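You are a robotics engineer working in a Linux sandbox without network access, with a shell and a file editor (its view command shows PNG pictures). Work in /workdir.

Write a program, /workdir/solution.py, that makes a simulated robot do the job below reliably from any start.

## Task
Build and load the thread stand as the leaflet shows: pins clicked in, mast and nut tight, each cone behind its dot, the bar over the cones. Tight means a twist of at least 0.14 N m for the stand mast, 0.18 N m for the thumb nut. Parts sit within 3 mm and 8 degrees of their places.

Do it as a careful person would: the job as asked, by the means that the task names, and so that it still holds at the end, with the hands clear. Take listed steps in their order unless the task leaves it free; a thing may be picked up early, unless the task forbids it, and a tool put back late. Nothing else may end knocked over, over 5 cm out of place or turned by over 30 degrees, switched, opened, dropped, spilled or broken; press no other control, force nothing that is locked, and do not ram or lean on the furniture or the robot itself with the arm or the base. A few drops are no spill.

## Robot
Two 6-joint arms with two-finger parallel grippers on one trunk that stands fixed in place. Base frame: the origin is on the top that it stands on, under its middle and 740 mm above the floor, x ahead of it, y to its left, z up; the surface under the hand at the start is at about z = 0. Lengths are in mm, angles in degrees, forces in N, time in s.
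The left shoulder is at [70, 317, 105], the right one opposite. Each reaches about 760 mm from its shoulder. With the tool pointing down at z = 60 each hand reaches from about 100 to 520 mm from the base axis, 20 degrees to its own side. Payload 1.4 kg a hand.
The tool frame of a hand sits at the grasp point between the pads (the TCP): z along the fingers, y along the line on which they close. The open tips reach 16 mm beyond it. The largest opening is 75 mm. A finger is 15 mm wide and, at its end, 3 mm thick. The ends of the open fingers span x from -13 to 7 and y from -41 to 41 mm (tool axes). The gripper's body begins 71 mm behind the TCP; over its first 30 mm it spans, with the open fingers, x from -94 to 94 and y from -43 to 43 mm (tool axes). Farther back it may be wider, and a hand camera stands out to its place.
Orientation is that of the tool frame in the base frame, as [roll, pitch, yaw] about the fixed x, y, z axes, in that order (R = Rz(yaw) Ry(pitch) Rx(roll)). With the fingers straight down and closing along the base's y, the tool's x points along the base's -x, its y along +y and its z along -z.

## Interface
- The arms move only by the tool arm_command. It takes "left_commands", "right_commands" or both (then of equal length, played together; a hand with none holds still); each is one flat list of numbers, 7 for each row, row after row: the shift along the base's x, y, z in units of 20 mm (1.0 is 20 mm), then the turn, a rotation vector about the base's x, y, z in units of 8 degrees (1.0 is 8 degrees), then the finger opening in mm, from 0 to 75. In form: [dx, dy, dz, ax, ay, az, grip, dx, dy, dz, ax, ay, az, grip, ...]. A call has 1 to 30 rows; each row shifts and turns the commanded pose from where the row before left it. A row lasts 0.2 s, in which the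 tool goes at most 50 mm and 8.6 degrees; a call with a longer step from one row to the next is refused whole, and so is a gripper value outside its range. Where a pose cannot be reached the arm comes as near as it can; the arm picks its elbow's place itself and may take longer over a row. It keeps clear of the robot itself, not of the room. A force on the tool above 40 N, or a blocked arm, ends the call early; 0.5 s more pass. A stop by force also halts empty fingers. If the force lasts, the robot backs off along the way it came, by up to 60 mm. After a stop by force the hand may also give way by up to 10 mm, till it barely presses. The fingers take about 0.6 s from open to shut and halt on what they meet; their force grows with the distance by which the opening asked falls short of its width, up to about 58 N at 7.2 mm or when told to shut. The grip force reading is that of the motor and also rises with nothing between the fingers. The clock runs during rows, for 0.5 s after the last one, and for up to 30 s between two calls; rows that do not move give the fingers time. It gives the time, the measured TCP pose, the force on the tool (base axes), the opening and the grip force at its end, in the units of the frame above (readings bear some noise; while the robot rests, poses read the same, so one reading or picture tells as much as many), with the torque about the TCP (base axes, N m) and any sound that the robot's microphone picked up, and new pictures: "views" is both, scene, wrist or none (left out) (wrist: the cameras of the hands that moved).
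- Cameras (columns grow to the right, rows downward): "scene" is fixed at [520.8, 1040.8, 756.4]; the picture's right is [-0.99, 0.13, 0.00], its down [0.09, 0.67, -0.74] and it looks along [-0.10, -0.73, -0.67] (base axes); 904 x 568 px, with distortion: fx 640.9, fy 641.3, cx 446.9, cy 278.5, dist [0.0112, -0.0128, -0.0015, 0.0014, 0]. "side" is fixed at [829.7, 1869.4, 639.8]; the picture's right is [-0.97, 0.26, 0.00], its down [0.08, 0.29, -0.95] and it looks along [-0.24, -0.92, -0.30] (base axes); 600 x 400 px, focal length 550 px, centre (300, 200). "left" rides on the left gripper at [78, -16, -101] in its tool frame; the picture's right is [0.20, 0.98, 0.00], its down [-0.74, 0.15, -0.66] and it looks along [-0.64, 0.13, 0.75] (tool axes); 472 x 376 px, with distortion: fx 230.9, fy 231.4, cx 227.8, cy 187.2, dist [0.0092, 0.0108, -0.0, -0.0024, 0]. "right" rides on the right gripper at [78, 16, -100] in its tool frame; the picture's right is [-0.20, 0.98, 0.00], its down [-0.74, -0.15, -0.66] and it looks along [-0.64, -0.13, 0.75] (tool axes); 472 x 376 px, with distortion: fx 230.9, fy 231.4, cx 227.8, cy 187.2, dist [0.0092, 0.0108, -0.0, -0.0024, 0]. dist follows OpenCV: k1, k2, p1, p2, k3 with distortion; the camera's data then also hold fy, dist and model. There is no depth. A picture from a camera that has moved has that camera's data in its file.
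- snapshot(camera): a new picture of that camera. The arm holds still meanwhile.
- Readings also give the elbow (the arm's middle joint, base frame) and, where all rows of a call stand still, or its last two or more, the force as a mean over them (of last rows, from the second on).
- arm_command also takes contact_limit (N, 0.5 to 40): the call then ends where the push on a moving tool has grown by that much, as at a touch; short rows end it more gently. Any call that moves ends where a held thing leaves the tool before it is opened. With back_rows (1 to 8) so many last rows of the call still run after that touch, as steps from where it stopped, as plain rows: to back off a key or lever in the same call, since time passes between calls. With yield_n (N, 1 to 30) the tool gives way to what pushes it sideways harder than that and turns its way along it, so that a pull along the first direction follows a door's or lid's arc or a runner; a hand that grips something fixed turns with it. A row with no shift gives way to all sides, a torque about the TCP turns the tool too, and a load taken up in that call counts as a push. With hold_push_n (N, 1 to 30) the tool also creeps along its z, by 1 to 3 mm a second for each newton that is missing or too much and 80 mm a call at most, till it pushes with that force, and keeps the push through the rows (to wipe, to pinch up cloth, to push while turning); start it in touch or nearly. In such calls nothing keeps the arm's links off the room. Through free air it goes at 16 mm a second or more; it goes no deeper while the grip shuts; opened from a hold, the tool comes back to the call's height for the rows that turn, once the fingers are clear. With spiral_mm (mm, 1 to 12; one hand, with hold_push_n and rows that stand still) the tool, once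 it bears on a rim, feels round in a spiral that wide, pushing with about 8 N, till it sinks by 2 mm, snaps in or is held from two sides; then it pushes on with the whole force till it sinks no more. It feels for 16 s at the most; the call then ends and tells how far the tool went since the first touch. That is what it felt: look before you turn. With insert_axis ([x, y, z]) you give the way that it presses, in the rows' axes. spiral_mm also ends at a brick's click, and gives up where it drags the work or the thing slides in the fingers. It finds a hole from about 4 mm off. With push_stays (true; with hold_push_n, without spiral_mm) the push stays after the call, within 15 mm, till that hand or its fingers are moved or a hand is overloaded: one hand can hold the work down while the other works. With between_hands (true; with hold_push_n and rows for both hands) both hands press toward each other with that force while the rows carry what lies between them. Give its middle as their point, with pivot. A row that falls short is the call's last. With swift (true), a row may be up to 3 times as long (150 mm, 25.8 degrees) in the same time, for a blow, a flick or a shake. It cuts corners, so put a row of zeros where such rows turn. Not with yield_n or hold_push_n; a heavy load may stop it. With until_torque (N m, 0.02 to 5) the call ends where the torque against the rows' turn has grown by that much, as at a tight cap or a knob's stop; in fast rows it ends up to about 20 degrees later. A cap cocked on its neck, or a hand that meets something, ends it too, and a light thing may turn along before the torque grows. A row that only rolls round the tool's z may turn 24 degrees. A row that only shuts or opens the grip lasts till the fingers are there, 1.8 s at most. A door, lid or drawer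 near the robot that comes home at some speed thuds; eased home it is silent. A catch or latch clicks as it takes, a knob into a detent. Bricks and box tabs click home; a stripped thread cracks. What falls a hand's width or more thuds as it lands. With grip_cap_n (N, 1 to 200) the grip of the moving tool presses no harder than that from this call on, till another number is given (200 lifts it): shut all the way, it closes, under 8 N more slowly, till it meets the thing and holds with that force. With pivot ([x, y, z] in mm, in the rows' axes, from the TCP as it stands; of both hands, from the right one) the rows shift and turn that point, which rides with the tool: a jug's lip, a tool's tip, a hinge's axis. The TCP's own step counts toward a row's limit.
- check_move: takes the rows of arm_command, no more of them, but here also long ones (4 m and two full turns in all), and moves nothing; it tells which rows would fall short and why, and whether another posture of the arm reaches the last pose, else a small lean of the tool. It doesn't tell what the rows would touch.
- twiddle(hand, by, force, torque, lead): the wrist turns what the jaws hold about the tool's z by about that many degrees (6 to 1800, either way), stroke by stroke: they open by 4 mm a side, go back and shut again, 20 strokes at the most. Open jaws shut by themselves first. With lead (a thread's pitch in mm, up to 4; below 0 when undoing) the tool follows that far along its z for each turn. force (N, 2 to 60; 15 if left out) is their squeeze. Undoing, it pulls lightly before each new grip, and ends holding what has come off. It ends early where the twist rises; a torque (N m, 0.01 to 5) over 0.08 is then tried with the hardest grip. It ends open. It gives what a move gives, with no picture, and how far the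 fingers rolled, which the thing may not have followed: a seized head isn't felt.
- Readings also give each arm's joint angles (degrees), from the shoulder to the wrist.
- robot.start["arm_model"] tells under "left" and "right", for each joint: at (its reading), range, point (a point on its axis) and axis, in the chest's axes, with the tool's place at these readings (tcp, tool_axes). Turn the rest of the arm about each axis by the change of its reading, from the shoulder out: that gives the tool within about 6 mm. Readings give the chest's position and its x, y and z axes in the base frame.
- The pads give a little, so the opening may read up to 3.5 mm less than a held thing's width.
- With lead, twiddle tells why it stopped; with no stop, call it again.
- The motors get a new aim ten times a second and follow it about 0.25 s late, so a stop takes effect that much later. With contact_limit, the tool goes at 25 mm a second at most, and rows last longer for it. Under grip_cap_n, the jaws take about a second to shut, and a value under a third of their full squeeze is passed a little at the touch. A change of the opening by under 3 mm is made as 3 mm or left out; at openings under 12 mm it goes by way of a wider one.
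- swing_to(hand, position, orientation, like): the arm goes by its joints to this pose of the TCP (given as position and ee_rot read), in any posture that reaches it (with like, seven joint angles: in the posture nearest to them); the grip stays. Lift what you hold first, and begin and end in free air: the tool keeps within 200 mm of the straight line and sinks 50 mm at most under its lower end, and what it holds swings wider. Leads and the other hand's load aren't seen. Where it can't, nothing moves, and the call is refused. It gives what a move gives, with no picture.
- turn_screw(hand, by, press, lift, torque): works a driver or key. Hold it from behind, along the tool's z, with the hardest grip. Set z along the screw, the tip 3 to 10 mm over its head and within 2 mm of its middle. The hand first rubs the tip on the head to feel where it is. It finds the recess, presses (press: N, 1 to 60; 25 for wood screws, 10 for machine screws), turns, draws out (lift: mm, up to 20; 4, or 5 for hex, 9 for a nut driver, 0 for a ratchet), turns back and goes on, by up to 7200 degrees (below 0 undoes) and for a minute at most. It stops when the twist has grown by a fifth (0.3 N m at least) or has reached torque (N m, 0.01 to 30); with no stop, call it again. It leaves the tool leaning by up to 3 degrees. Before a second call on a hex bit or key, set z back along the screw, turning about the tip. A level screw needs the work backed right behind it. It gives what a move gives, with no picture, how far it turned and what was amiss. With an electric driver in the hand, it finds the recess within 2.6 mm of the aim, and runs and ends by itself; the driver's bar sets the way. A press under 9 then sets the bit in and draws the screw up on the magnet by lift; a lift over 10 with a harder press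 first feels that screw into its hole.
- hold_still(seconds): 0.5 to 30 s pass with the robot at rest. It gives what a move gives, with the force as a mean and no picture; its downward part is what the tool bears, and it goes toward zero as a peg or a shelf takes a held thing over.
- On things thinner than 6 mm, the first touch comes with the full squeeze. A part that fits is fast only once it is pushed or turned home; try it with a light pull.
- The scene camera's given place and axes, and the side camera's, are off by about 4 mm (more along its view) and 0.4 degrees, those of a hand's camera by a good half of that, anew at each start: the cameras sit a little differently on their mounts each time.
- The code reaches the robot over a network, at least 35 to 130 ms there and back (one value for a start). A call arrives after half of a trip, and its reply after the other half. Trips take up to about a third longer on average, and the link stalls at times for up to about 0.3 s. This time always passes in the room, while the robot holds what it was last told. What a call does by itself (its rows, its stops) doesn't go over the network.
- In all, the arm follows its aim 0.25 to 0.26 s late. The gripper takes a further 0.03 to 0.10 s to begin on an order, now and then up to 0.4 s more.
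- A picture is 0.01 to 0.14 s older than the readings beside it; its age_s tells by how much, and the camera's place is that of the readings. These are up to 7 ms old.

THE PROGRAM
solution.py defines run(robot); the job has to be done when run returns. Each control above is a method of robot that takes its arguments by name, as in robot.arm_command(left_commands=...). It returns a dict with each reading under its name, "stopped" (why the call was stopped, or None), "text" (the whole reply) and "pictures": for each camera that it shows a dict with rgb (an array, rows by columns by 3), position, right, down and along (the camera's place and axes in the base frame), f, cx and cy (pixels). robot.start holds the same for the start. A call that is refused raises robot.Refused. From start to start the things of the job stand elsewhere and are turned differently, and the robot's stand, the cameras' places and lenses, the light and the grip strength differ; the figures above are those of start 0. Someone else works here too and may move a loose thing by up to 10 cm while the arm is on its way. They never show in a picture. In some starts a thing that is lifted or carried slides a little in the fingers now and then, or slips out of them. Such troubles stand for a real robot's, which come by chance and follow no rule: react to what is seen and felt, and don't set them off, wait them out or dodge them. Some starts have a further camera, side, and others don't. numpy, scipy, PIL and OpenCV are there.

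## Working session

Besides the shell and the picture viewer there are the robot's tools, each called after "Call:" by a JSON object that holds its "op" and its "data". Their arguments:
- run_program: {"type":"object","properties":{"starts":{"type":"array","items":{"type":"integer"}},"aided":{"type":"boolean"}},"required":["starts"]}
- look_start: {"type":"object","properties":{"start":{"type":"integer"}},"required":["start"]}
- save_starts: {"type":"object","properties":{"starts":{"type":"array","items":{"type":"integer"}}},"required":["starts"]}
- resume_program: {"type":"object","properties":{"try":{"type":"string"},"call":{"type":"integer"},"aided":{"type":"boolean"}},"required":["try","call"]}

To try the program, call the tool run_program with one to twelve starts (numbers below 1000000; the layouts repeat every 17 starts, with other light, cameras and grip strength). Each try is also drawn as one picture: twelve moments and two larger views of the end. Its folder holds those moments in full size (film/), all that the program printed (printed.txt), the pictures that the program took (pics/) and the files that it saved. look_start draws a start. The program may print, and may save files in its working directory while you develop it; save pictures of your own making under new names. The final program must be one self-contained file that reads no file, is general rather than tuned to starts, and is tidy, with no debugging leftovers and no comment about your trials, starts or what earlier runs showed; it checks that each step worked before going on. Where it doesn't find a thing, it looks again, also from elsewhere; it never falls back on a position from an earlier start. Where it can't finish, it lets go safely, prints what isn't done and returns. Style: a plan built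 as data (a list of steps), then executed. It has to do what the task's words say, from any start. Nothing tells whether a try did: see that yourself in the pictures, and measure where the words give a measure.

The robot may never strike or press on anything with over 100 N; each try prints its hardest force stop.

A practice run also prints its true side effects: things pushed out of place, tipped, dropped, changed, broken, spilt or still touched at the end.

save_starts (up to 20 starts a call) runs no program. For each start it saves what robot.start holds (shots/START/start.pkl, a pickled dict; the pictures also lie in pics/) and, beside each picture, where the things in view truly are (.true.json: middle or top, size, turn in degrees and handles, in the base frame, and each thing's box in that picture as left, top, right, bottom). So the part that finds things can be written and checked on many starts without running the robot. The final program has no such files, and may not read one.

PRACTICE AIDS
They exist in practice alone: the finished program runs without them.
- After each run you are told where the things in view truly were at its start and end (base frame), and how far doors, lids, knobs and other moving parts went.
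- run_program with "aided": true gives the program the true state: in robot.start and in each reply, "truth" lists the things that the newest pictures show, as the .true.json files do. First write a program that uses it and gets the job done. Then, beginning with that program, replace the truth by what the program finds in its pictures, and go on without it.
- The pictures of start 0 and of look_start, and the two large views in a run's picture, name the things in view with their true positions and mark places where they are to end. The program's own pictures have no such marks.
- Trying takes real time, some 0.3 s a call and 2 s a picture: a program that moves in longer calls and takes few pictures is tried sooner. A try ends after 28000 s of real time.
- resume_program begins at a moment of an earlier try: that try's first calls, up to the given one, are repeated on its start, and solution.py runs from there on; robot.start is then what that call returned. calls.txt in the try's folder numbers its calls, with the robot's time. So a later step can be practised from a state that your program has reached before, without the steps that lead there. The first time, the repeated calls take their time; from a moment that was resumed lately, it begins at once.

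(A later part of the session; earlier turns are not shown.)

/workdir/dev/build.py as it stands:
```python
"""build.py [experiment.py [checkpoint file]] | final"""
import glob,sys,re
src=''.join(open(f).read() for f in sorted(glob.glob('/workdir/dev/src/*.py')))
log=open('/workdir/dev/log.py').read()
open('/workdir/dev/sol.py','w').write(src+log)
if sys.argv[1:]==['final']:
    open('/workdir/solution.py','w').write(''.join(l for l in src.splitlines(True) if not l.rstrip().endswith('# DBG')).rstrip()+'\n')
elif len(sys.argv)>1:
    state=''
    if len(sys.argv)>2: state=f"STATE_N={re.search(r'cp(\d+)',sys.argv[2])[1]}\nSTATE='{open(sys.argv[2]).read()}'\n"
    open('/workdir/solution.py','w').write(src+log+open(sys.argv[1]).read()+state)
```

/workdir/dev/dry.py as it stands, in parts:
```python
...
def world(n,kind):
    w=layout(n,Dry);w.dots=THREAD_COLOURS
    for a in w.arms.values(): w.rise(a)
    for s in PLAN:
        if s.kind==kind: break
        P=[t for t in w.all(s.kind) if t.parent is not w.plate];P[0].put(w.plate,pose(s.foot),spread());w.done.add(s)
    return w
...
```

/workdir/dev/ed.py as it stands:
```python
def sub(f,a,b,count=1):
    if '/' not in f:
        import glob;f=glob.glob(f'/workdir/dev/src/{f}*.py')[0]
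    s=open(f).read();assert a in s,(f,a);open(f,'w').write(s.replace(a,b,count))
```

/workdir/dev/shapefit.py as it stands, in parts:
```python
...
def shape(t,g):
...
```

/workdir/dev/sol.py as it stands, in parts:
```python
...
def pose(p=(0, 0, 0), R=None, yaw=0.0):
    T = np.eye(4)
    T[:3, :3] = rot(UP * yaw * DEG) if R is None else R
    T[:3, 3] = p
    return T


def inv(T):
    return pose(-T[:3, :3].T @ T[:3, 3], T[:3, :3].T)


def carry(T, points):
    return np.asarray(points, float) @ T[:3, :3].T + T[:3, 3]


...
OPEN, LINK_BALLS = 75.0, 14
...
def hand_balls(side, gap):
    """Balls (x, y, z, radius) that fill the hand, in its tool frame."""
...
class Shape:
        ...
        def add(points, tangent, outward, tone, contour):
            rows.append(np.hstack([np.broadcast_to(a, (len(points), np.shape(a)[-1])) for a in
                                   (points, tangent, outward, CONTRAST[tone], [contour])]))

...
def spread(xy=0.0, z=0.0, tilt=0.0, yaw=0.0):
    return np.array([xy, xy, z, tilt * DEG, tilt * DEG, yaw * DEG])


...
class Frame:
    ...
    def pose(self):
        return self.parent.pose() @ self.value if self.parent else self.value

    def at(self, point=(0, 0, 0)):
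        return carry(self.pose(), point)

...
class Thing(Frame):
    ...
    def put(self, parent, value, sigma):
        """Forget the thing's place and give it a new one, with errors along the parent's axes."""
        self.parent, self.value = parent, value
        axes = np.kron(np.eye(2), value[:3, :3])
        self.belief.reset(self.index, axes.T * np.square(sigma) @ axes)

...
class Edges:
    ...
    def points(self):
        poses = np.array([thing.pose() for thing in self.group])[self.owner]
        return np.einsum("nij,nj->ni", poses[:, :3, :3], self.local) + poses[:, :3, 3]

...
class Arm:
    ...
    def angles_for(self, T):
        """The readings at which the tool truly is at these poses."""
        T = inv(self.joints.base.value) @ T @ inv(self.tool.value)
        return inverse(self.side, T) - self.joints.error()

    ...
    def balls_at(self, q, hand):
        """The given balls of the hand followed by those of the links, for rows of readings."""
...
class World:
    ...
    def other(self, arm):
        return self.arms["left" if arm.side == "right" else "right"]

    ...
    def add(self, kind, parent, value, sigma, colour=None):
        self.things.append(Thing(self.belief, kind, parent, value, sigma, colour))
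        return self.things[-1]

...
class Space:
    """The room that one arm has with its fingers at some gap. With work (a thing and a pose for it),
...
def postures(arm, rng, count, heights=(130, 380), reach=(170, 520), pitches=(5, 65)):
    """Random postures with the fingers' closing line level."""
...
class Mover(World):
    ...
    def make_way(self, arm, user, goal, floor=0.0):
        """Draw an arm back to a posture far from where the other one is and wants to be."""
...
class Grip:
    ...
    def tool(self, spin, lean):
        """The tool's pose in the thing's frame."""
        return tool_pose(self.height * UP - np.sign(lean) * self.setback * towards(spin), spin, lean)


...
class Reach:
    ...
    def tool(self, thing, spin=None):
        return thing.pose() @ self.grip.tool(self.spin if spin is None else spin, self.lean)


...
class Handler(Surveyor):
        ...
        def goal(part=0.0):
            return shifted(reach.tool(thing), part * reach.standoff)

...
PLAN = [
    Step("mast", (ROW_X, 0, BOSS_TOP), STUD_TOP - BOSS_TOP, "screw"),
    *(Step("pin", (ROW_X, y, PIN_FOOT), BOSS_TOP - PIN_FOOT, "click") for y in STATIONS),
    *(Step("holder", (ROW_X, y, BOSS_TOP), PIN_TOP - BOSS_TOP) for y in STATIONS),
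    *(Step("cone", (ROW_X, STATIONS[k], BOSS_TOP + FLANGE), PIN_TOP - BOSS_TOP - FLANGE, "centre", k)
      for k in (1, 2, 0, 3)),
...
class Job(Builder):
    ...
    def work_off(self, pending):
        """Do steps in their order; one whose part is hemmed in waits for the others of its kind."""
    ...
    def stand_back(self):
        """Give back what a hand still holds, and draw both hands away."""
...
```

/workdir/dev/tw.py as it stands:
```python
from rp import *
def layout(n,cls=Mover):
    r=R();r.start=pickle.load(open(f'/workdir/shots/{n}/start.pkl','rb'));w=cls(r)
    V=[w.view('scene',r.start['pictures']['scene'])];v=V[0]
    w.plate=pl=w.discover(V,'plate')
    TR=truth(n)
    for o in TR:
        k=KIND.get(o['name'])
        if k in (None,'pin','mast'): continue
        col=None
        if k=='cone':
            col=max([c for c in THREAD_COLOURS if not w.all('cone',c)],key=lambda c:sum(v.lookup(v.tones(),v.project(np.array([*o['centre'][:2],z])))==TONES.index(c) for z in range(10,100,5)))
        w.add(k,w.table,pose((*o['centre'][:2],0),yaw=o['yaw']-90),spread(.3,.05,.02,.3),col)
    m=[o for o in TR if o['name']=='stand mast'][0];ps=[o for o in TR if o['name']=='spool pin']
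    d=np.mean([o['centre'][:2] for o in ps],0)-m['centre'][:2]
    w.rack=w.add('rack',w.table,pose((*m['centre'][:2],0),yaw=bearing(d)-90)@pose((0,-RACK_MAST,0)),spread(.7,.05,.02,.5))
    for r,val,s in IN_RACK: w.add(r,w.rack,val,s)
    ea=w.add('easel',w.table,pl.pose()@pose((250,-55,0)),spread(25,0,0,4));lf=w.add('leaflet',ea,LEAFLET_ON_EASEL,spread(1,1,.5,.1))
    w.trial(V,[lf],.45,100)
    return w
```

View /workdir/tmp/m.png

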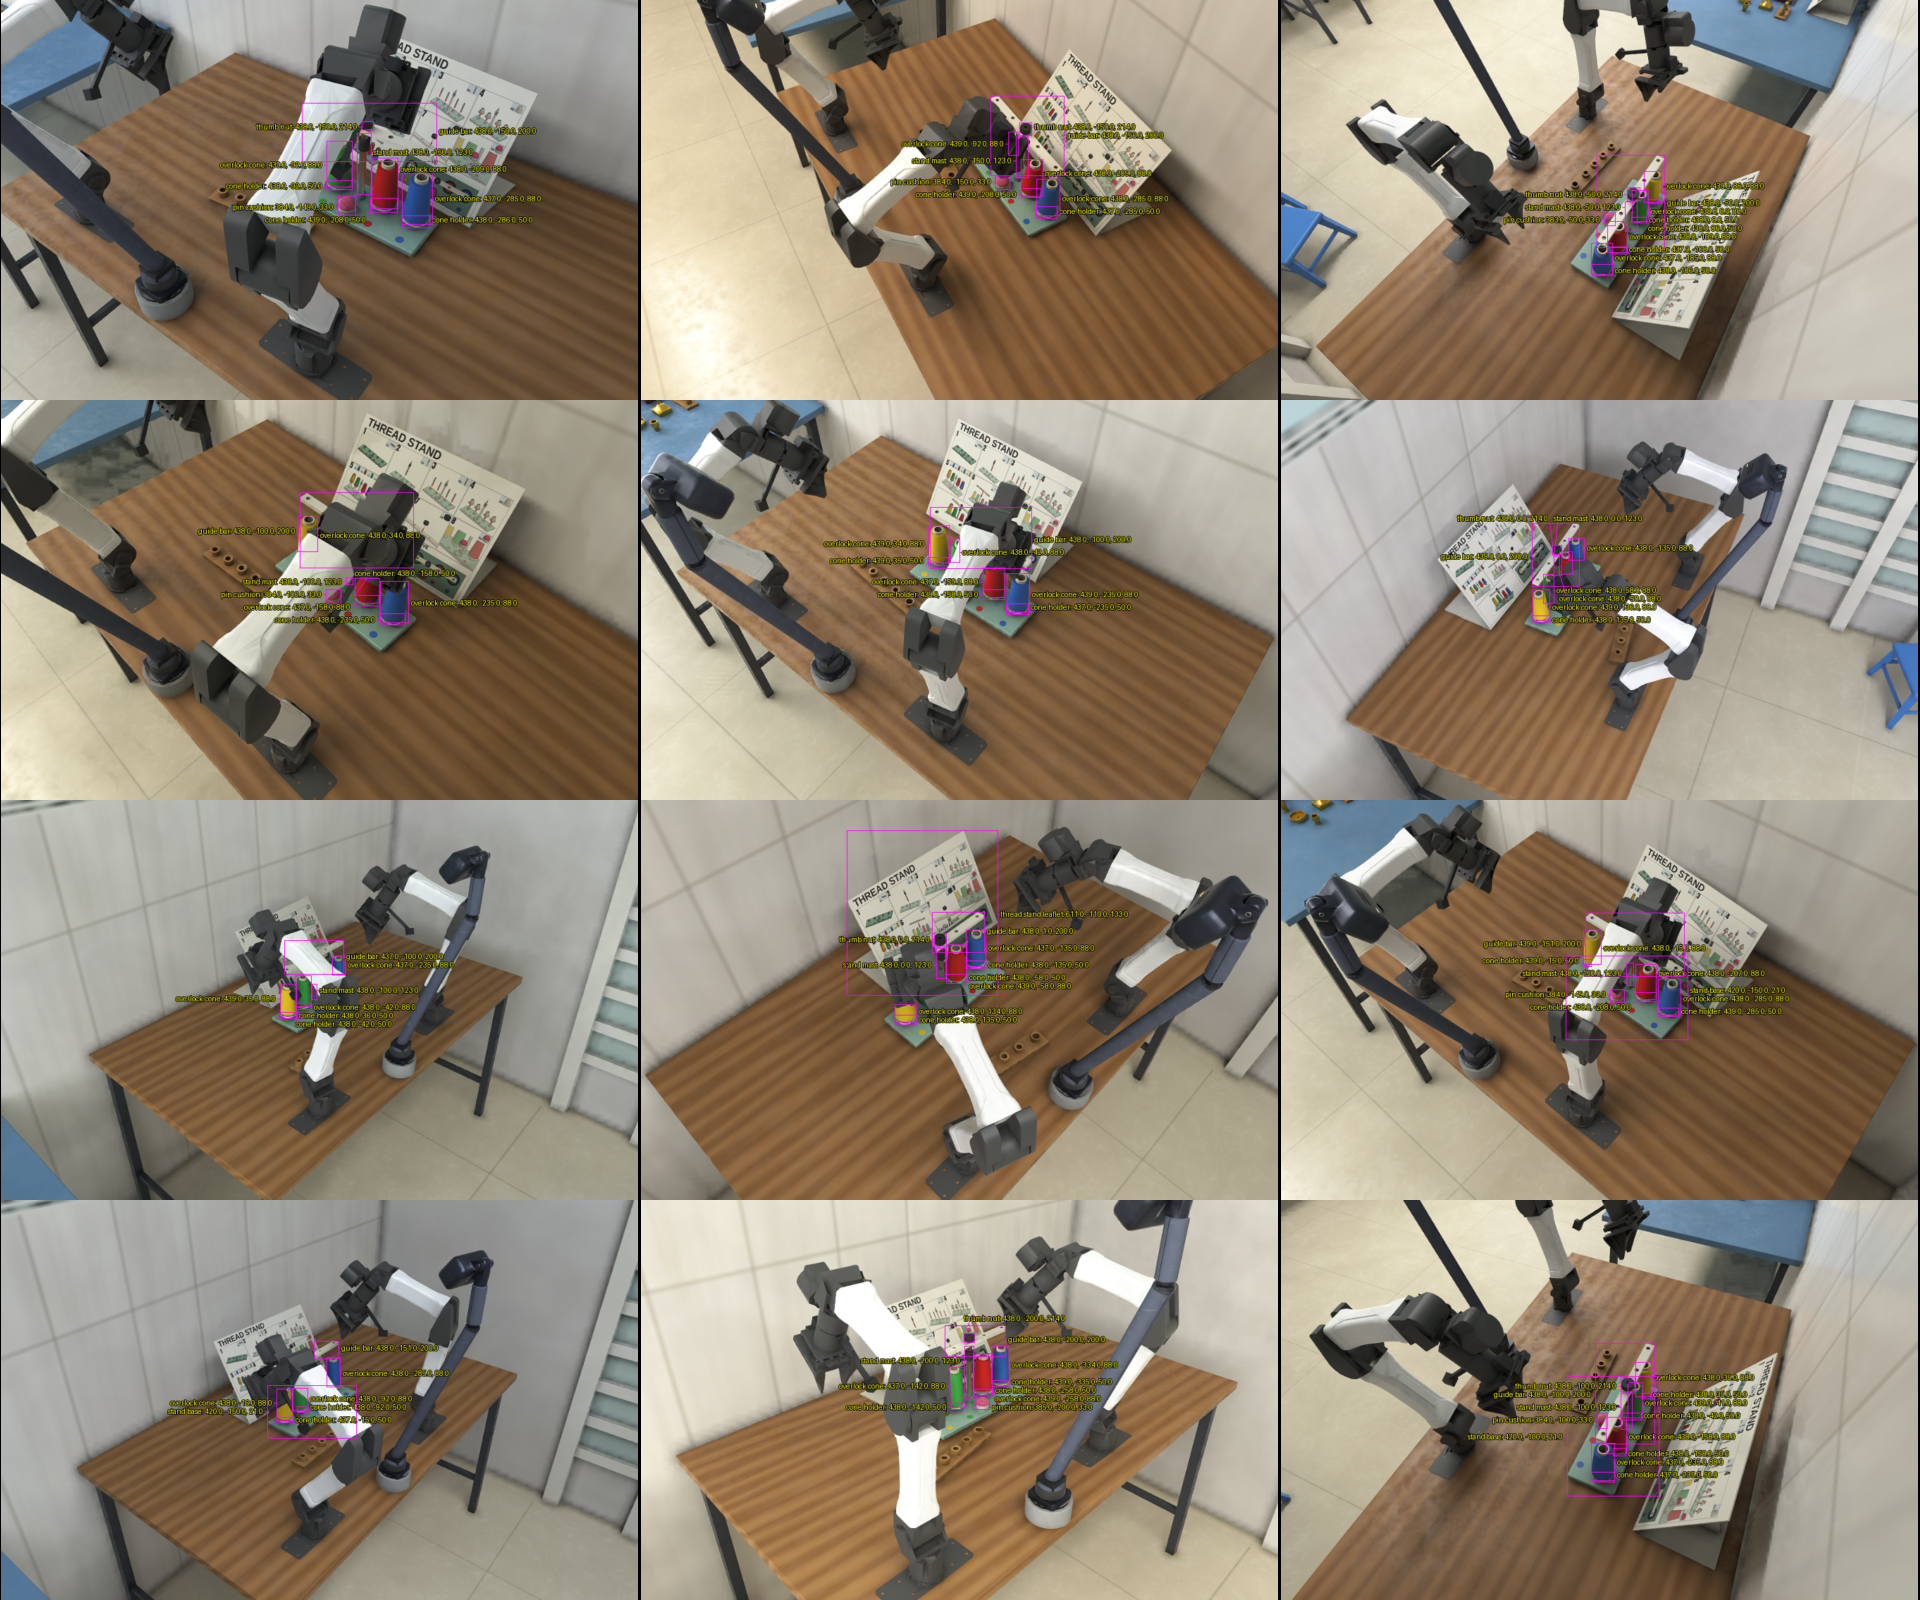

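```bash
cd /workdir; python3 - <<'E'
import sys; sys.path.insert(0,'dev')
from ed import sub
sub('60','''    def make_way(self, arm, user, goal, floor=0.0):
        """Draw an arm back to a posture far from where the other one is and wants to be."""
        space = Space(self, arm, arm.gap, floor=floor)
        q = postures(arm, self.rng, 400, (240, 320), (170, 300))
        wanted = user.balls_at(np.linspace(user.q, goal, 4), hand_balls(user.side, OPEN)[::-6])
        mine = arm.balls_at(q, space.hand[::-6])[:, :-3, :3]
        apart = cdist(mine.reshape(-1, 3), wanted[..., :3].reshape(-1, 3)).min(1).reshape(len(q), -1)
''','''    def make_way(self, arm, points, floor=0.0):
        """Draw an arm back to a posture far from some points."""
        space = Space(self, arm, arm.gap, floor=floor)
        q = postures(arm, self.rng, 400, (240, 320), (170, 300))
        mine = arm.balls_at(q, space.hand[::-6])[:, :-3, :3]
        apart = cdist(mine.reshape(-1, 3), points).min(1).reshape(len(q), -1)
''')
sub('60','''self.make_way(other, arm, goal, floor)''','''self.make_way(other, arm.sweep(goal), floor)''')
sub('80','''self.make_way(self.other(arm), arm, arm.angles_for(goal(1))[0])''','''self.make_way(self.other(arm), arm.sweep(arm.angles_for(goal(1))[0]))''')
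sub('90','''                self.make_way(arm, self.other(arm), self.other(arm).q)
''','''                built = [t.at() for t in self.things if t.parent is self.plate]
                self.make_way(arm, np.vstack([self.other(arm).balls()[:, :3], *built]))
''')
sub('50','''    def distance(self, q, other):''','''    def sweep(self, goal):
        """Points of the arm on the straight way to a posture."""
        balls = self.balls_at(np.linspace(self.q, goal, 4), hand_balls(self.side, OPEN)[::-6])
        return balls[..., :3].reshape(-1, 3)

    def distance(self, q, other):''')
sub('85','''np.linspace(0.9, 2, 8)''','''np.linspace(0.9, 1.8, 11)''')
E
python3 dev/build.py; grep -n make_way dev/src/*.py dev/dry.py; cat > tmp/t64.py <<'E'
import sys;sys.path.insert(0,'/workdir/dev')
from dry import *
np.set_printoptions(precision=0,suppress=True)
for n in map(int,sys.argv[1:]):
    w=world(n,'cushion');w.work_off(PLAN[-1:]);w.stand_back()
    print(n,[(a.tool.at(),int(min(t.shape.distance(carry(inv(t.pose()),a.balls()[:,:3])).min() for t in w.things if t.parent is w.plate))) for a in w.arms.values()])
E
OMP_NUM_THREADS=1 python3 tmp/t64.py 0 1 6 9 11 14
```

```text
dev/src/60_move.py:240:                self.make_way(other, arm.sweep(goal), floor)
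dev/src/60_move.py:252:    def make_way(self, arm, points, floor=0.0):
dev/src/80_hands.py:21:            self.make_way(self.other(arm), arm.sweep(arm.angles_for(goal(1))[0]))
dev/src/90_plan.py:229:                self.make_way(arm, np.vstack([self.other(arm).balls()[:, :3], *built]))Traceback (most recent call last):
  File "/workdir/tmp/t64.py", line 5, in <module>
    w=world(n,'cushion');w.work_off(PLAN[-1:]);w.stand_back()
  File "/workdir/dev/dry.py", line 40, in world
    P=[t for t in w.all(s.kind) if t.parent is not w.plate];P[0].put(w.plate,pose(s.foot),spread());w.done.add(s)
                                                            ~^^^
IndexError: list index out of range
```

```bash
cd /workdir; sed -n 75,140p dev/src/10_kin.py; cat dev/src/20_shapes.py dev/src/30_belief.py
```

```text
def hand_balls(side, gap):
    """Balls (x, y, z, radius) that fill the hand, in its tool frame."""
    balls = []
    for z, far, thick in ((15, -8, 4), (9, -13, 4), (2, -19, 5), (-6, -26, 6.5), (-15, -34, 9),
                          (-27, -45, 14), (-41, -58, 20), (-58, -80, 25)):
        r = thick / 2
        for y in (-gap / 2 - r, gap / 2 + r):
            balls += ball_chain((5 - r, y, z), (far + r, y, z), r, 2 + int((5 - far) / (thick + 7)))
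    for y in (-34, -11, 11, 34):
        balls += ball_chain((-10, y, -84), (-78, y, -84), 16, 4)
    balls += ball_chain((-44, 0, -112), (-44, 0, -170), 34, 3)
    balls += ball_chain((0, 4, -140), (66, 14, -116), 10, 5) + [(86, 17, -109, 20)]
    return np.array(balls) * [1, -SIGN[side], 1, 1]


def link_balls(points, axes, side):
    """Balls that fill wrist, forearm, elbow and upper arm, for rows of postures."""
    _, shoulder, elbow, wrist, knuckle, _ = np.moveaxis(points, 1, 0)
    balls = [(knuckle - 52 * -SIGN[side] * axes[:, 4], 40), (knuckle, 36), (wrist, 42)]
    crest = elbow + FOREARM_DROP * unit(np.cross(wrist - elbow, axes[:, 2]))
    balls += [(wrist + t * (crest - wrist), 36) for t in (0.2, 0.4, 0.6, 0.8)]
    balls += [(crest, 48), (elbow, 56)]
    balls += [(elbow + t * (shoulder - elbow), 42) for t in (0.2, 0.4, 0.6, 0.8, 1)]
    return np.stack([np.c_[c, np.full(len(c), r)] for c, r in balls], 1)


def foot_balls(side):
    x, y, _ = arm_base(side)
    return np.array(ball_chain((x, y, 15), (x, y, 60), 44, 2))


def guard_balls(side):
    """The room round an arm's base plate that the robot keeps its hands out of."""
    x, y, _ = arm_base(side)
    return np.array(ball_chain((x, y - 66, 29), (x, y + 66, 29), 64, 5))


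def shoulder_balls(side):
    """Balls that an arm fills in any posture."""
    x, y, z = arm_base(side)
    return np.array(ball_chain((x, y, 15), (x, y, z + 90), 46, 5))


POLE_BALLS = np.array(ball_chain((0, 0, 15), (0, 0, 60), 52, 2)
                      + ball_chain((0, 0, 100), (-165, 0, 620), 32, 13))

# Edges of a finger that the hand's camera sees against the background, from end to end, with the
# finger to their right; y counts outward from its pad.
FINGER_EDGES = (((-16.0, 0.2, 5), (-45.9, 2.1, -28)), ((5.0, 7.0, -7), (5.1, 3.5, 13)),
                ((5.2, 22.1, -46), (5.2, 10.0, -17)))


def hand_outlines(side, gap):
    """Corner points of the convex pieces of the hand that block its own camera's view."""
    pieces = [[(x, y, z) for x, z in ((-45, -72), (-8, -72), (0, -112)) for y in (-47, 47)],
              [(4, y - gap / 2, z) for y in (-25, 36) for z in (-60, -68)]
              + [(-45, y - gap / 2, -68) for y in (-25, 36)]]
    for finger in (-1, 1):
        tip = [(5, 0, 18), (5, 3, 18), (-5, 0, 18), (-5, 3, 18)]
        waist = [(5, 0, -11), (5, 7.5, -11), (-30, 1, -11), (-30, 7.5, -11)]
        root = [(5, 3, -65), (5, 25, -52), (5, 25, -65), (-75, 4, -60), (-58, 25, -60)]
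        for piece in (tip + waist, waist + root):
            pieces.append([(x, finger * (gap / 2 + y), z) for x, y, z in piece])
    return [np.array(piece, float) * [1, -SIGN[side], 1] for piece in pieces]


# ---------------------------------------------------------------- the shapes of the things

# Weights of red, green and blue by which a thing of that tone stands out from what lies round it.
CONTRAST = {None: (0, 0, 0), "white": (0.35, 0.15, 0.5), "dark": (-0.6, -0.4, 0),
            "mint": (-1, 0.5, 0.5), "red": (0.8, -0.8, 0), "green": (-0.5, 1, -0.5),
            "blue": (-0.7, 0, 0.7), "yellow": (0.3, 0.4, -0.7), "pink": (0.5, -1, 0.5)}
THREAD_COLOURS = ("yellow", "green", "red", "blue")


class Shape:
    """Upright round bodies (x, y, [(radius, z), ...], tone), rims on level faces
    (x, y, z, radius, tone inside) and slabs (half x, half y, low z, high z, tone)."""

    def __init__(self, bodies=(), rims=(), slabs=()):
        self.bodies, self.rims, self.slabs = bodies, rims, slabs
        self.drums = np.array([(x, y, z0, z1, r0, r1) for x, y, profile, _ in bodies
                               for (r0, z0), (r1, z1) in zip(profile, profile[1:]) if z1 > z0],
                              float).reshape(-1, 6)
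        self.height = max([*self.drums[:, 3], *(slab[3] for slab in slabs)])
        self.radius = max([*(norm(self.drums[:, :2]) + self.drums[:, 4:].max(1)),
                           *(np.hypot(*slab[:2]) for slab in slabs)])
        ring = np.array([towards(a) for a in range(0, 360, 30)])
        self.hulls = [np.vstack([(x, y, z0) + r0 * ring, (x, y, z1) + r1 * ring])
                      for x, y, z0, z1, r0, r1 in self.drums]
        self.hulls += [np.array(list(itertools.product((-hx, hx), (-hy, hy), (low, high))))
                       for hx, hy, low, high, _ in slabs]

    def outline(self, eye, step):
        """Rows of (point, tangent, outward direction, contrast, is-contour) as seen from eye."""
        rows = []

        def add(points, tangent, outward, tone, contour):
            rows.append(np.hstack([np.broadcast_to(a, (len(points), np.shape(a)[-1])) for a in
                                   (points, tangent, outward, CONTRAST[tone], [contour])]))

        def circle(x, y, z, r):
            count = max(12, int(2 * np.pi * r / step))
            a = np.arange(count) * 2 * np.pi / count
            radial = np.c_[np.cos(a), np.sin(a), 0 * a]
            return (x, y, z) + r * radial, np.cross(UP, radial), radial

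        def line(a, b):
            count = max(1, int(norm(b - a) / step))
            return a + (np.arange(count)[:, None] + 0.5) / count * (b - a), unit(b - a)

        for x, y, profile, tone in self.bodies:
            corners = np.array([(0, profile[0][1]), *profile, (0, profile[-1][1])], float)
            faces = unit(np.diff(corners, axis=0)[:, ::-1] * [1, -1])
            for (r, z), below, above in zip(profile, faces, faces[1:]):
                if below[0] * above[1] - below[1] * above[0] <= 0:
                    continue
                points, tangent, radial = circle(x, y, z, r)
                front = [((eye - points) * (f[0] * radial + f[1] * UP)).sum(1) > 0
                         for f in (below, above)]
                middle = unit(below + above)
                k = front[0] != front[1]
                add(points[k], tangent[k], middle[0] * radial[k] + middle[1] * UP, tone, 1)
                if tone is None and below @ above < 0.5:
                    k = front[0] & front[1]
                    add(points[k], tangent[k], radial[k], None, 0)
            for (r0, z0), (r1, z1) in zip(profile, profile[1:]):
                away = eye - (x, y, 0)
                ratio = (r0 + (r1 - r0) * (eye[2] - z0) / max(z1 - z0, 1e-6)) / norm(away[:2])
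                if z1 - z0 < 1 or abs(ratio) >= 1:
                    continue
                for sense in (-1, 1):
                    radial = towards(bearing(away) + sense * np.arccos(ratio) / DEG)
                    add(*line((x, y, z0) + r0 * radial, (x, y, z1) + r1 * radial), radial, tone, 1)
        for x, y, z, r, tone in self.rims:
            if eye[2] > z:
                add(*circle(x, y, z, r), tone, 0)
        for hx, hy, low, high, tone in self.slabs:
            for out, reach, half in (((1, 0, 0), hx, hy), ((-1, 0, 0), hx, hy),
                                     ((0, 1, 0), hy, hx), ((0, -1, 0), hy, hx)):
                out = np.array(out, float)
                z = low if eye @ out > reach else high
                middle, along = reach * out + z * UP, (half - 3) * np.cross(UP, out)
                add(*line(middle - along, middle + along), out + (UP if z == high else -UP), tone, 1)
        return np.vstack(rows)

    def blocks(self, start, end):
        """Which of the straight lines from start to end run through the shape."""
        way = end - start
        way = np.where(np.abs(way) < 1e-9, 1e-9, way)
        hit = np.zeros(len(start), bool)
        for hx, hy, low, high, _ in self.slabs:
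            a = ([0.3 - hx, 0.3 - hy, low + 0.3] - start) / way
            b = ([hx - 0.3, hy - 0.3, high - 0.3] - start) / way
            hit |= np.minimum(a, b).max(1).clip(0) < np.maximum(a, b).min(1).clip(None, 1)
        x, y, z0, z1, r0, r1 = self.drums.T[:, :, None]
        a, b = (z0 + 0.05 - start[:, 2]) / way[:, 2], (z1 - 0.05 - start[:, 2]) / way[:, 2]
        first, last = np.minimum(a, b).clip(0), np.maximum(a, b).clip(None, 1)
        slope = (r1 - r0) / (z1 - z0)
        px, py = start[:, 0] - x, start[:, 1] - y
        r, dr = r0 - 0.3 + slope * (start[:, 2] - z0), slope * way[:, 2]
        square = way[:, 0] ** 2 + way[:, 1] ** 2 - dr ** 2
        linear = px * way[:, 0] + py * way[:, 1] - r * dr
        nearest = np.clip(-linear / np.maximum(square, 1e-9), first, last)
        inside = np.min([(square * t + 2 * linear) * t for t in (first, nearest, last)], 0)
        return hit | ((first < last) & (inside + px ** 2 + py ** 2 - r ** 2 < 0)).any(0)

    def distance(self, points):
        """How far points lie from the shape; below zero inside it."""
        gaps = [np.stack([np.abs(points[:, 0]) - hx, np.abs(points[:, 1]) - hy,
                          np.maximum(low - points[:, 2], points[:, 2] - high)])
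                for hx, hy, low, high, _ in self.slabs]
        for x, y, z0, z1, r0, r1 in self.drums:
            r = r0 + (r1 - r0) * np.clip((points[:, 2] - z0) / (z1 - z0), 0, 1)
            gaps.append(np.stack([np.hypot(points[:, 0] - x, points[:, 1] - y) - r,
                                  np.maximum(z0 - points[:, 2], points[:, 2] - z1)]))
        return np.min([np.sqrt((g.clip(0) ** 2).sum(0)) + g.max(0).clip(None, 0) for g in gaps], 0)

    def balls(self):
        """Balls (x, y, z, radius) along the shape's surface."""
        balls = []
        for x, y, z0, z1, r0, r1 in self.drums:
            size = min(r0, r1, 8, (z1 - z0) / 2)
            for t in np.linspace(0, 1, 1 + int((z1 - z0) / 12)):
                ring = r0 + t * (r1 - r0) - size
                centre = (x, y, z0 + size + t * (z1 - z0 - 2 * size))
                balls += [(*centre + ring * towards(a), size)
                          for a in range(0, 360, 45 if ring > 5 else 120 if ring > 1 else 360)]
        for hx, hy, low, high, _ in self.slabs:
            r = (high - low) / 2
            for x in (r - hx, hx - r):
                balls += ball_chain((x, r - hy, low + r), (x, hy - r, low + r), r, int(hy / 7))
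        return np.array(balls)


def rod(radius, low, high, tone=None, at=(0, 0)):
    return (*at, [(radius, low), (radius, high)], tone)


# The plate's x runs from the dots to the sockets, its y along their row.
ROW_X, DOT_X, RING_X, PLATE_TOP, BOSS_TOP, STUD_TOP = 18.0, -43.8, -36.5, 15.8, 29.7, 42.0
STATIONS = (135.1, 58.0, -58.0, -135.1)
RACK_MAST, RACK_PINS, RACK_FLOOR, RACK_TOP = -100.3, (-44.2, 3.8, 51.8, 99.8), 10.0, 25.8
PIN_LENGTH, MAST_SHOULDER, MAST_LENGTH = 82.0, 165.0, 185.0


def plate_shape(dots=(None,) * 4):
    return Shape(
        [rod(13, PLATE_TOP, BOSS_TOP - 0.2, at=(ROW_X, y)) for y in STATIONS]
        + [rod(11.5, PLATE_TOP, BOSS_TOP, at=(ROW_X, 0)), rod(3, BOSS_TOP, STUD_TOP, at=(ROW_X, 0)),
           rod(22.3, PLATE_TOP, 23, at=(RING_X, 0))],
        [(ROW_X, y, BOSS_TOP - 0.2, 6.2, "dark") for y in STATIONS]
        + [(DOT_X, y, PLATE_TOP, 8.8, tone) for y, tone in zip(STATIONS, dots)],
        [(62, 174.6, 3.6, PLATE_TOP - 1.4, "mint")])


def cone_shape(colour):
    return Shape([(0, 0, [(27.8, 6), (20.4, 100)], colour), rod(13.5, 100, 108, "white")],
                 [(0, 0, 108, 10.3, "dark")])


SHAPES = {
    "plate": plate_shape(),
    "rack": Shape([rod(12.4, RACK_FLOOR, RACK_TOP, at=(0, y)) for y in (RACK_MAST, *RACK_PINS)],
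                  [(0, y, RACK_TOP, 7.6, "dark") for y in RACK_PINS]
                  + [(0, RACK_MAST, RACK_TOP, 9.8, "dark")], [(24.3, 124.7, 0, 9.5, None)]),
    "easel": Shape(slabs=[(60, 208, 0, 115, None)]),
    "leaflet": Shape(slabs=[(150, 208, -3, 0, "white")]),
    "mast": Shape([rod(8, 0, MAST_SHOULDER), rod(12, 120.8, 146.8, "dark"),
                   rod(2.7, MAST_SHOULDER, MAST_LENGTH)]),
    "pin": Shape([(0, 0, [(6, 0), (6, 76), (3.5, PIN_LENGTH)], None)]),
    "holder": Shape([(0, 0, [(27.9, 0), (27.9, 4), (17.5, 4), (14.8, 35.8), (12.2, 40)], "white")],
                    [(0, 0, 40, 6.1, "dark")]),
    "bar": Shape(rims=[(0, 0, 10, 3.5, "dark")] + [(0, y, 10, 4.7, "dark") for y in STATIONS],
                 slabs=[(11, 150, 0, 10, "white")]),
    "nut": Shape([(0, 0, [(7.5, 0), (7.5, 3.8), (14.3, 3.8), (14.3, 18)], "dark")],
                 [(0, 0, 18, 3.5, "dark")]),
    "cushion": Shape([rod(19, 0, 21),
                      (0, 0, [(18.6, 21), (17.2, 24), (14, 28), (8.6, 31.5), (2, 33)], "pink")]),
}


def on_its_side(dip, radius, length):
    """The pose of a fallen thing: its middle over the origin, its top towards y, its x down."""
    R = rot((-dip * DEG, 0, 0)) @ [[0, -1, 0], [0, 0, 1], [-1, 0, 0]]
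    return pose((0, -length / 2, radius), R)


FALLEN = {"cone": on_its_side(4.5, 28.2, 108), "pin": on_its_side(0, 6, PIN_LENGTH),
          "mast": on_its_side(-1.9, 8, MAST_LENGTH)}


# ---------------------------------------------------------------- what is known, and how well

class Belief:
    """The joint covariance of all frames' errors."""

    def __init__(self):
        self.cov = np.zeros((0, 0))
        self.frames = []

    def admit(self, frame, sigma):
        start = len(self.cov)
        self.cov = np.pad(self.cov, (0, len(sigma)))
        frame.index = np.arange(start, len(self.cov))
        self.frames.append(frame)
        self.loosen(frame.index, sigma)

    def reset(self, index, cov):
        self.cov[index] = 0
        self.cov[:, index] = 0
        self.cov[np.ix_(index, index)] = cov

    def loosen(self, index, sigma):
        self.cov[index, index] += np.square(sigma)

    def nudge(self, change):
        for frame in self.frames:
            if change[frame.index].any():
                frame.nudge(change[frame.index])

    def observe(self, slopes, miss, sigma):
        """Learn that slopes @ errors equals miss."""
        slopes = np.atleast_2d(slopes)
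        gain = self.cov @ slopes.T @ np.linalg.inv(
            slopes @ self.cov @ slopes.T + np.eye(len(slopes)) * np.square(sigma))
        self.cov = self.cov - gain @ slopes @ self.cov
        self.nudge(gain @ np.atleast_1d(miss))

    def drop_last(self):
        start = self.frames.pop().index[0]
        self.cov = self.cov[:start, :start]

    def save(self):
        return self.cov.copy(), [(frame.parent, frame.value.copy()) for frame in self.frames]

    def restore(self, saved):
        self.cov = saved[0].copy()
        for frame, (parent, value) in zip(self.frames, saved[1]):
            frame.parent, frame.value = parent, value.copy()


def spread(xy=0.0, z=0.0, tilt=0.0, yaw=0.0):
    return np.array([xy, xy, z, tilt * DEG, tilt * DEG, yaw * DEG])


def twists_at(twists, point):
    """Twists with their shift taken at a point instead of the origin."""
    return np.vstack([twists[:3] - np.cross(point, twists[3:].T).T, twists[3:]])


class Frame:
    """An uncertain pose relative to a parent frame (None: the robot's base frame)."""

    def __init__(self, belief, parent, value, sigma):
        self.belief, self.parent, self.value = belief, parent, value
        belief.admit(self, sigma)

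    def pose(self):
        return self.parent.pose() @ self.value if self.parent else self.value

    def at(self, point=(0, 0, 0)):
        return carry(self.pose(), point)

    def nudge(self, change):
        self.value = self.value @ pose(change[:3], rot(change[3:]))

    def twists(self):
        """How each error moves this frame: rows of shift at the base's origin, then of turn."""
        out = self.parent.twists() if self.parent else np.zeros((6, len(self.belief.cov)))
        T = self.pose()
        out[:3, self.index[:3]] = out[3:, self.index[3:]] = T[:3, :3]
        out[:3, self.index[3:]] = np.cross(T[:3, 3], T[:3, :3].T).T
        return out


class Fixed:
    """A pose that is taken as sure relative to a frame."""

    def __init__(self, parent, T):
        self.parent, self.value, self.twists = parent, inv(parent.pose()) @ T, parent.twists

    def pose(self):
        return self.parent.pose() @ self.value


class Joints:
    """An arm's read angles, put right by a lasting offset and a changing play in each joint and by
    an error of its base. The errors cancel at the TCP in the posture in which it was zeroed."""

    OFFSET = np.array([0.5, 0.6, 0.9, 3.0, 1.4, 2.6])
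    PLAY = np.array([0.15, 0.15, 0.2, 0.3, 0.3, 0.25])
    ZEROED = np.array([0.5, 25, 74, 82, 90, 0.5])

    def __init__(self, belief, side):
        self.belief, self.side, self.q, self.value = belief, side, self.ZEROED, np.zeros(12)
        self.parent = self.base = Frame(belief, None, pose(), spread(60, 60, 0.7, 0.05))
        self.cached = (None, None)
        belief.admit(self, np.r_[self.OFFSET, self.PLAY])
        belief.observe(twists_at(self.twists(), self.pose()[:3, 3])[:3], np.zeros(3), 1.5)

    def update(self, q):
        """Take a new reading; the play is forgotten as far as the joints have moved."""
        keep = np.exp(-(np.abs(q - self.q) + 0.1 * norm(q - self.q)) / 2) * 0.97
        play, cov = self.index[6:], self.belief.cov
        self.value[6:] *= keep
        cov[play] *= keep[:, None]
        cov[:, play] *= keep
        self.belief.loosen(play, self.PLAY * np.sqrt(1 - keep ** 2))
        self.q = q

    def error(self):
        return self.value[:6] + self.value[6:]

    def solved(self):
        q = self.q + self.error()
        if not np.array_equal(q, self.cached[0]):
            self.cached = q, [a[0] for a in forward(self.side, q)]
        return self.cached[1]

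    def pose(self):
        return self.base.value @ self.solved()[0]

    def nudge(self, change):
        self.value = self.value + change

    def twists(self):
        _, points, axes = self.solved()
        points, axes = carry(self.base.value, points), axes @ self.base.value[:3, :3].T
        out = self.base.twists()
        out[:, self.index] = np.tile(np.c_[np.cross(points, axes), axes].T * DEG, 2)
        return out


class Thing(Frame):
    """A thing on the table, on another thing or in a hand; its origin is the middle of its foot."""

    def __init__(self, belief, kind, parent, value, sigma, colour=None):
        super().__init__(belief, parent, value, sigma)
        self.kind, self.colour = kind, colour
        self.plainness = float(kind != "easel")  # lowered when it has proved hard to make out
        self.name = f"{colour} {kind}" if colour else kind
        self.shape = cone_shape(colour) if kind == "cone" else SHAPES[kind]

    def put(self, parent, value, sigma):
        """Forget the thing's place and give it a new one, with errors along the parent's axes."""
        self.parent, self.value = parent, value
        axes = np.kron(np.eye(2), value[:3, :3])
        self.belief.reset(self.index, axes.T * np.square(sigma) @ axes)

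    def hand_over(self, parent):
        """From now on the thing rides with another frame; what is known of its place is kept."""
        T = self.pose()
        twists = twists_at(self.twists() - parent.twists(), T[:3, 3])
        change = np.eye(len(self.belief.cov))
        change[self.index] = np.vstack([T[:3, :3].T @ twists[:3], T[:3, :3].T @ twists[3:]])
        self.belief.cov = change @ self.belief.cov @ change.T
        self.parent, self.value = parent, inv(parent.pose()) @ T

    def rides_on(self, other):
        return self.parent is other or isinstance(self.parent, Thing) and self.parent.rides_on(other)

    def outline(self, eye, step):
        return self.shape.outline(eye, step)


class Fingers:
    """The open fingers as a mark by which a hand's camera finds its place on the hand."""

    shape = None

    def __init__(self, tool, gap):
        self.pose, self.twists, self.gap = tool.pose, tool.twists, gap

    def outline(self, eye, step):
        rows = []
        for finger, (a, b) in itertools.product((-1, 1), FINGER_EDGES):
            points = (np.linspace(a, b, 16) + (0, self.gap / 2, 0)) * (1, finger, 1)
            tangent = unit(points[-1] - points[0])
            outward = finger * unit(np.cross(points[0] - eye, tangent))
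            rows += [np.r_[p, tangent, outward, CONTRAST["dark"], 0] for p in points]
        return np.array(rows)
```

```bash
cd /workdir; cat > tmp/t64.py <<'E'
import sys;sys.path.insert(0,'/workdir/dev')
from dry import *
np.set_printoptions(precision=0,suppress=True)
for n in map(int,sys.argv[1:]):
    w=world(n,'mast')
    for s in PLAN[:-1]:
        P=[t for t in w.things if t.kind==s.kind and t.parent is not w.plate];P[0].put(w.plate,pose(s.foot),spread());w.done.add(s)
    w.work_off(PLAN[-1:]);w.stand_back()
    print(n,[(a.tool.at(),int(min(t.shape.distance(carry(inv(t.pose()),a.balls()[:,:3])).min() for t in w.things if t.parent is w.plate))) for a in w.arms.values()])
E
OMP_NUM_THREADS=1 python3 tmp/t64.py 0 1 6 9 11 14
```

```text
0 [(array([269., 510., 259.]), 319), (array([ 325., -241.,  246.]), 273)]
1 [(array([229., 282., 265.]), 276), (array([ 226., -372.,  313.]), 232)]
6 [(array([230., 416., 267.]), 292), (array([ 337., -371.,  270.]), 217)]
9 [(array([327., 252., 246.]), 232), (array([ 245., -441.,  315.]), 218)]
11 [(array([327., 252., 246.]), 281), (array([ 214., -498.,  279.]), 228)]
14 [(array([327., 252., 246.]), 278), (array([ 214., -498.,  279.]), 239)]
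```

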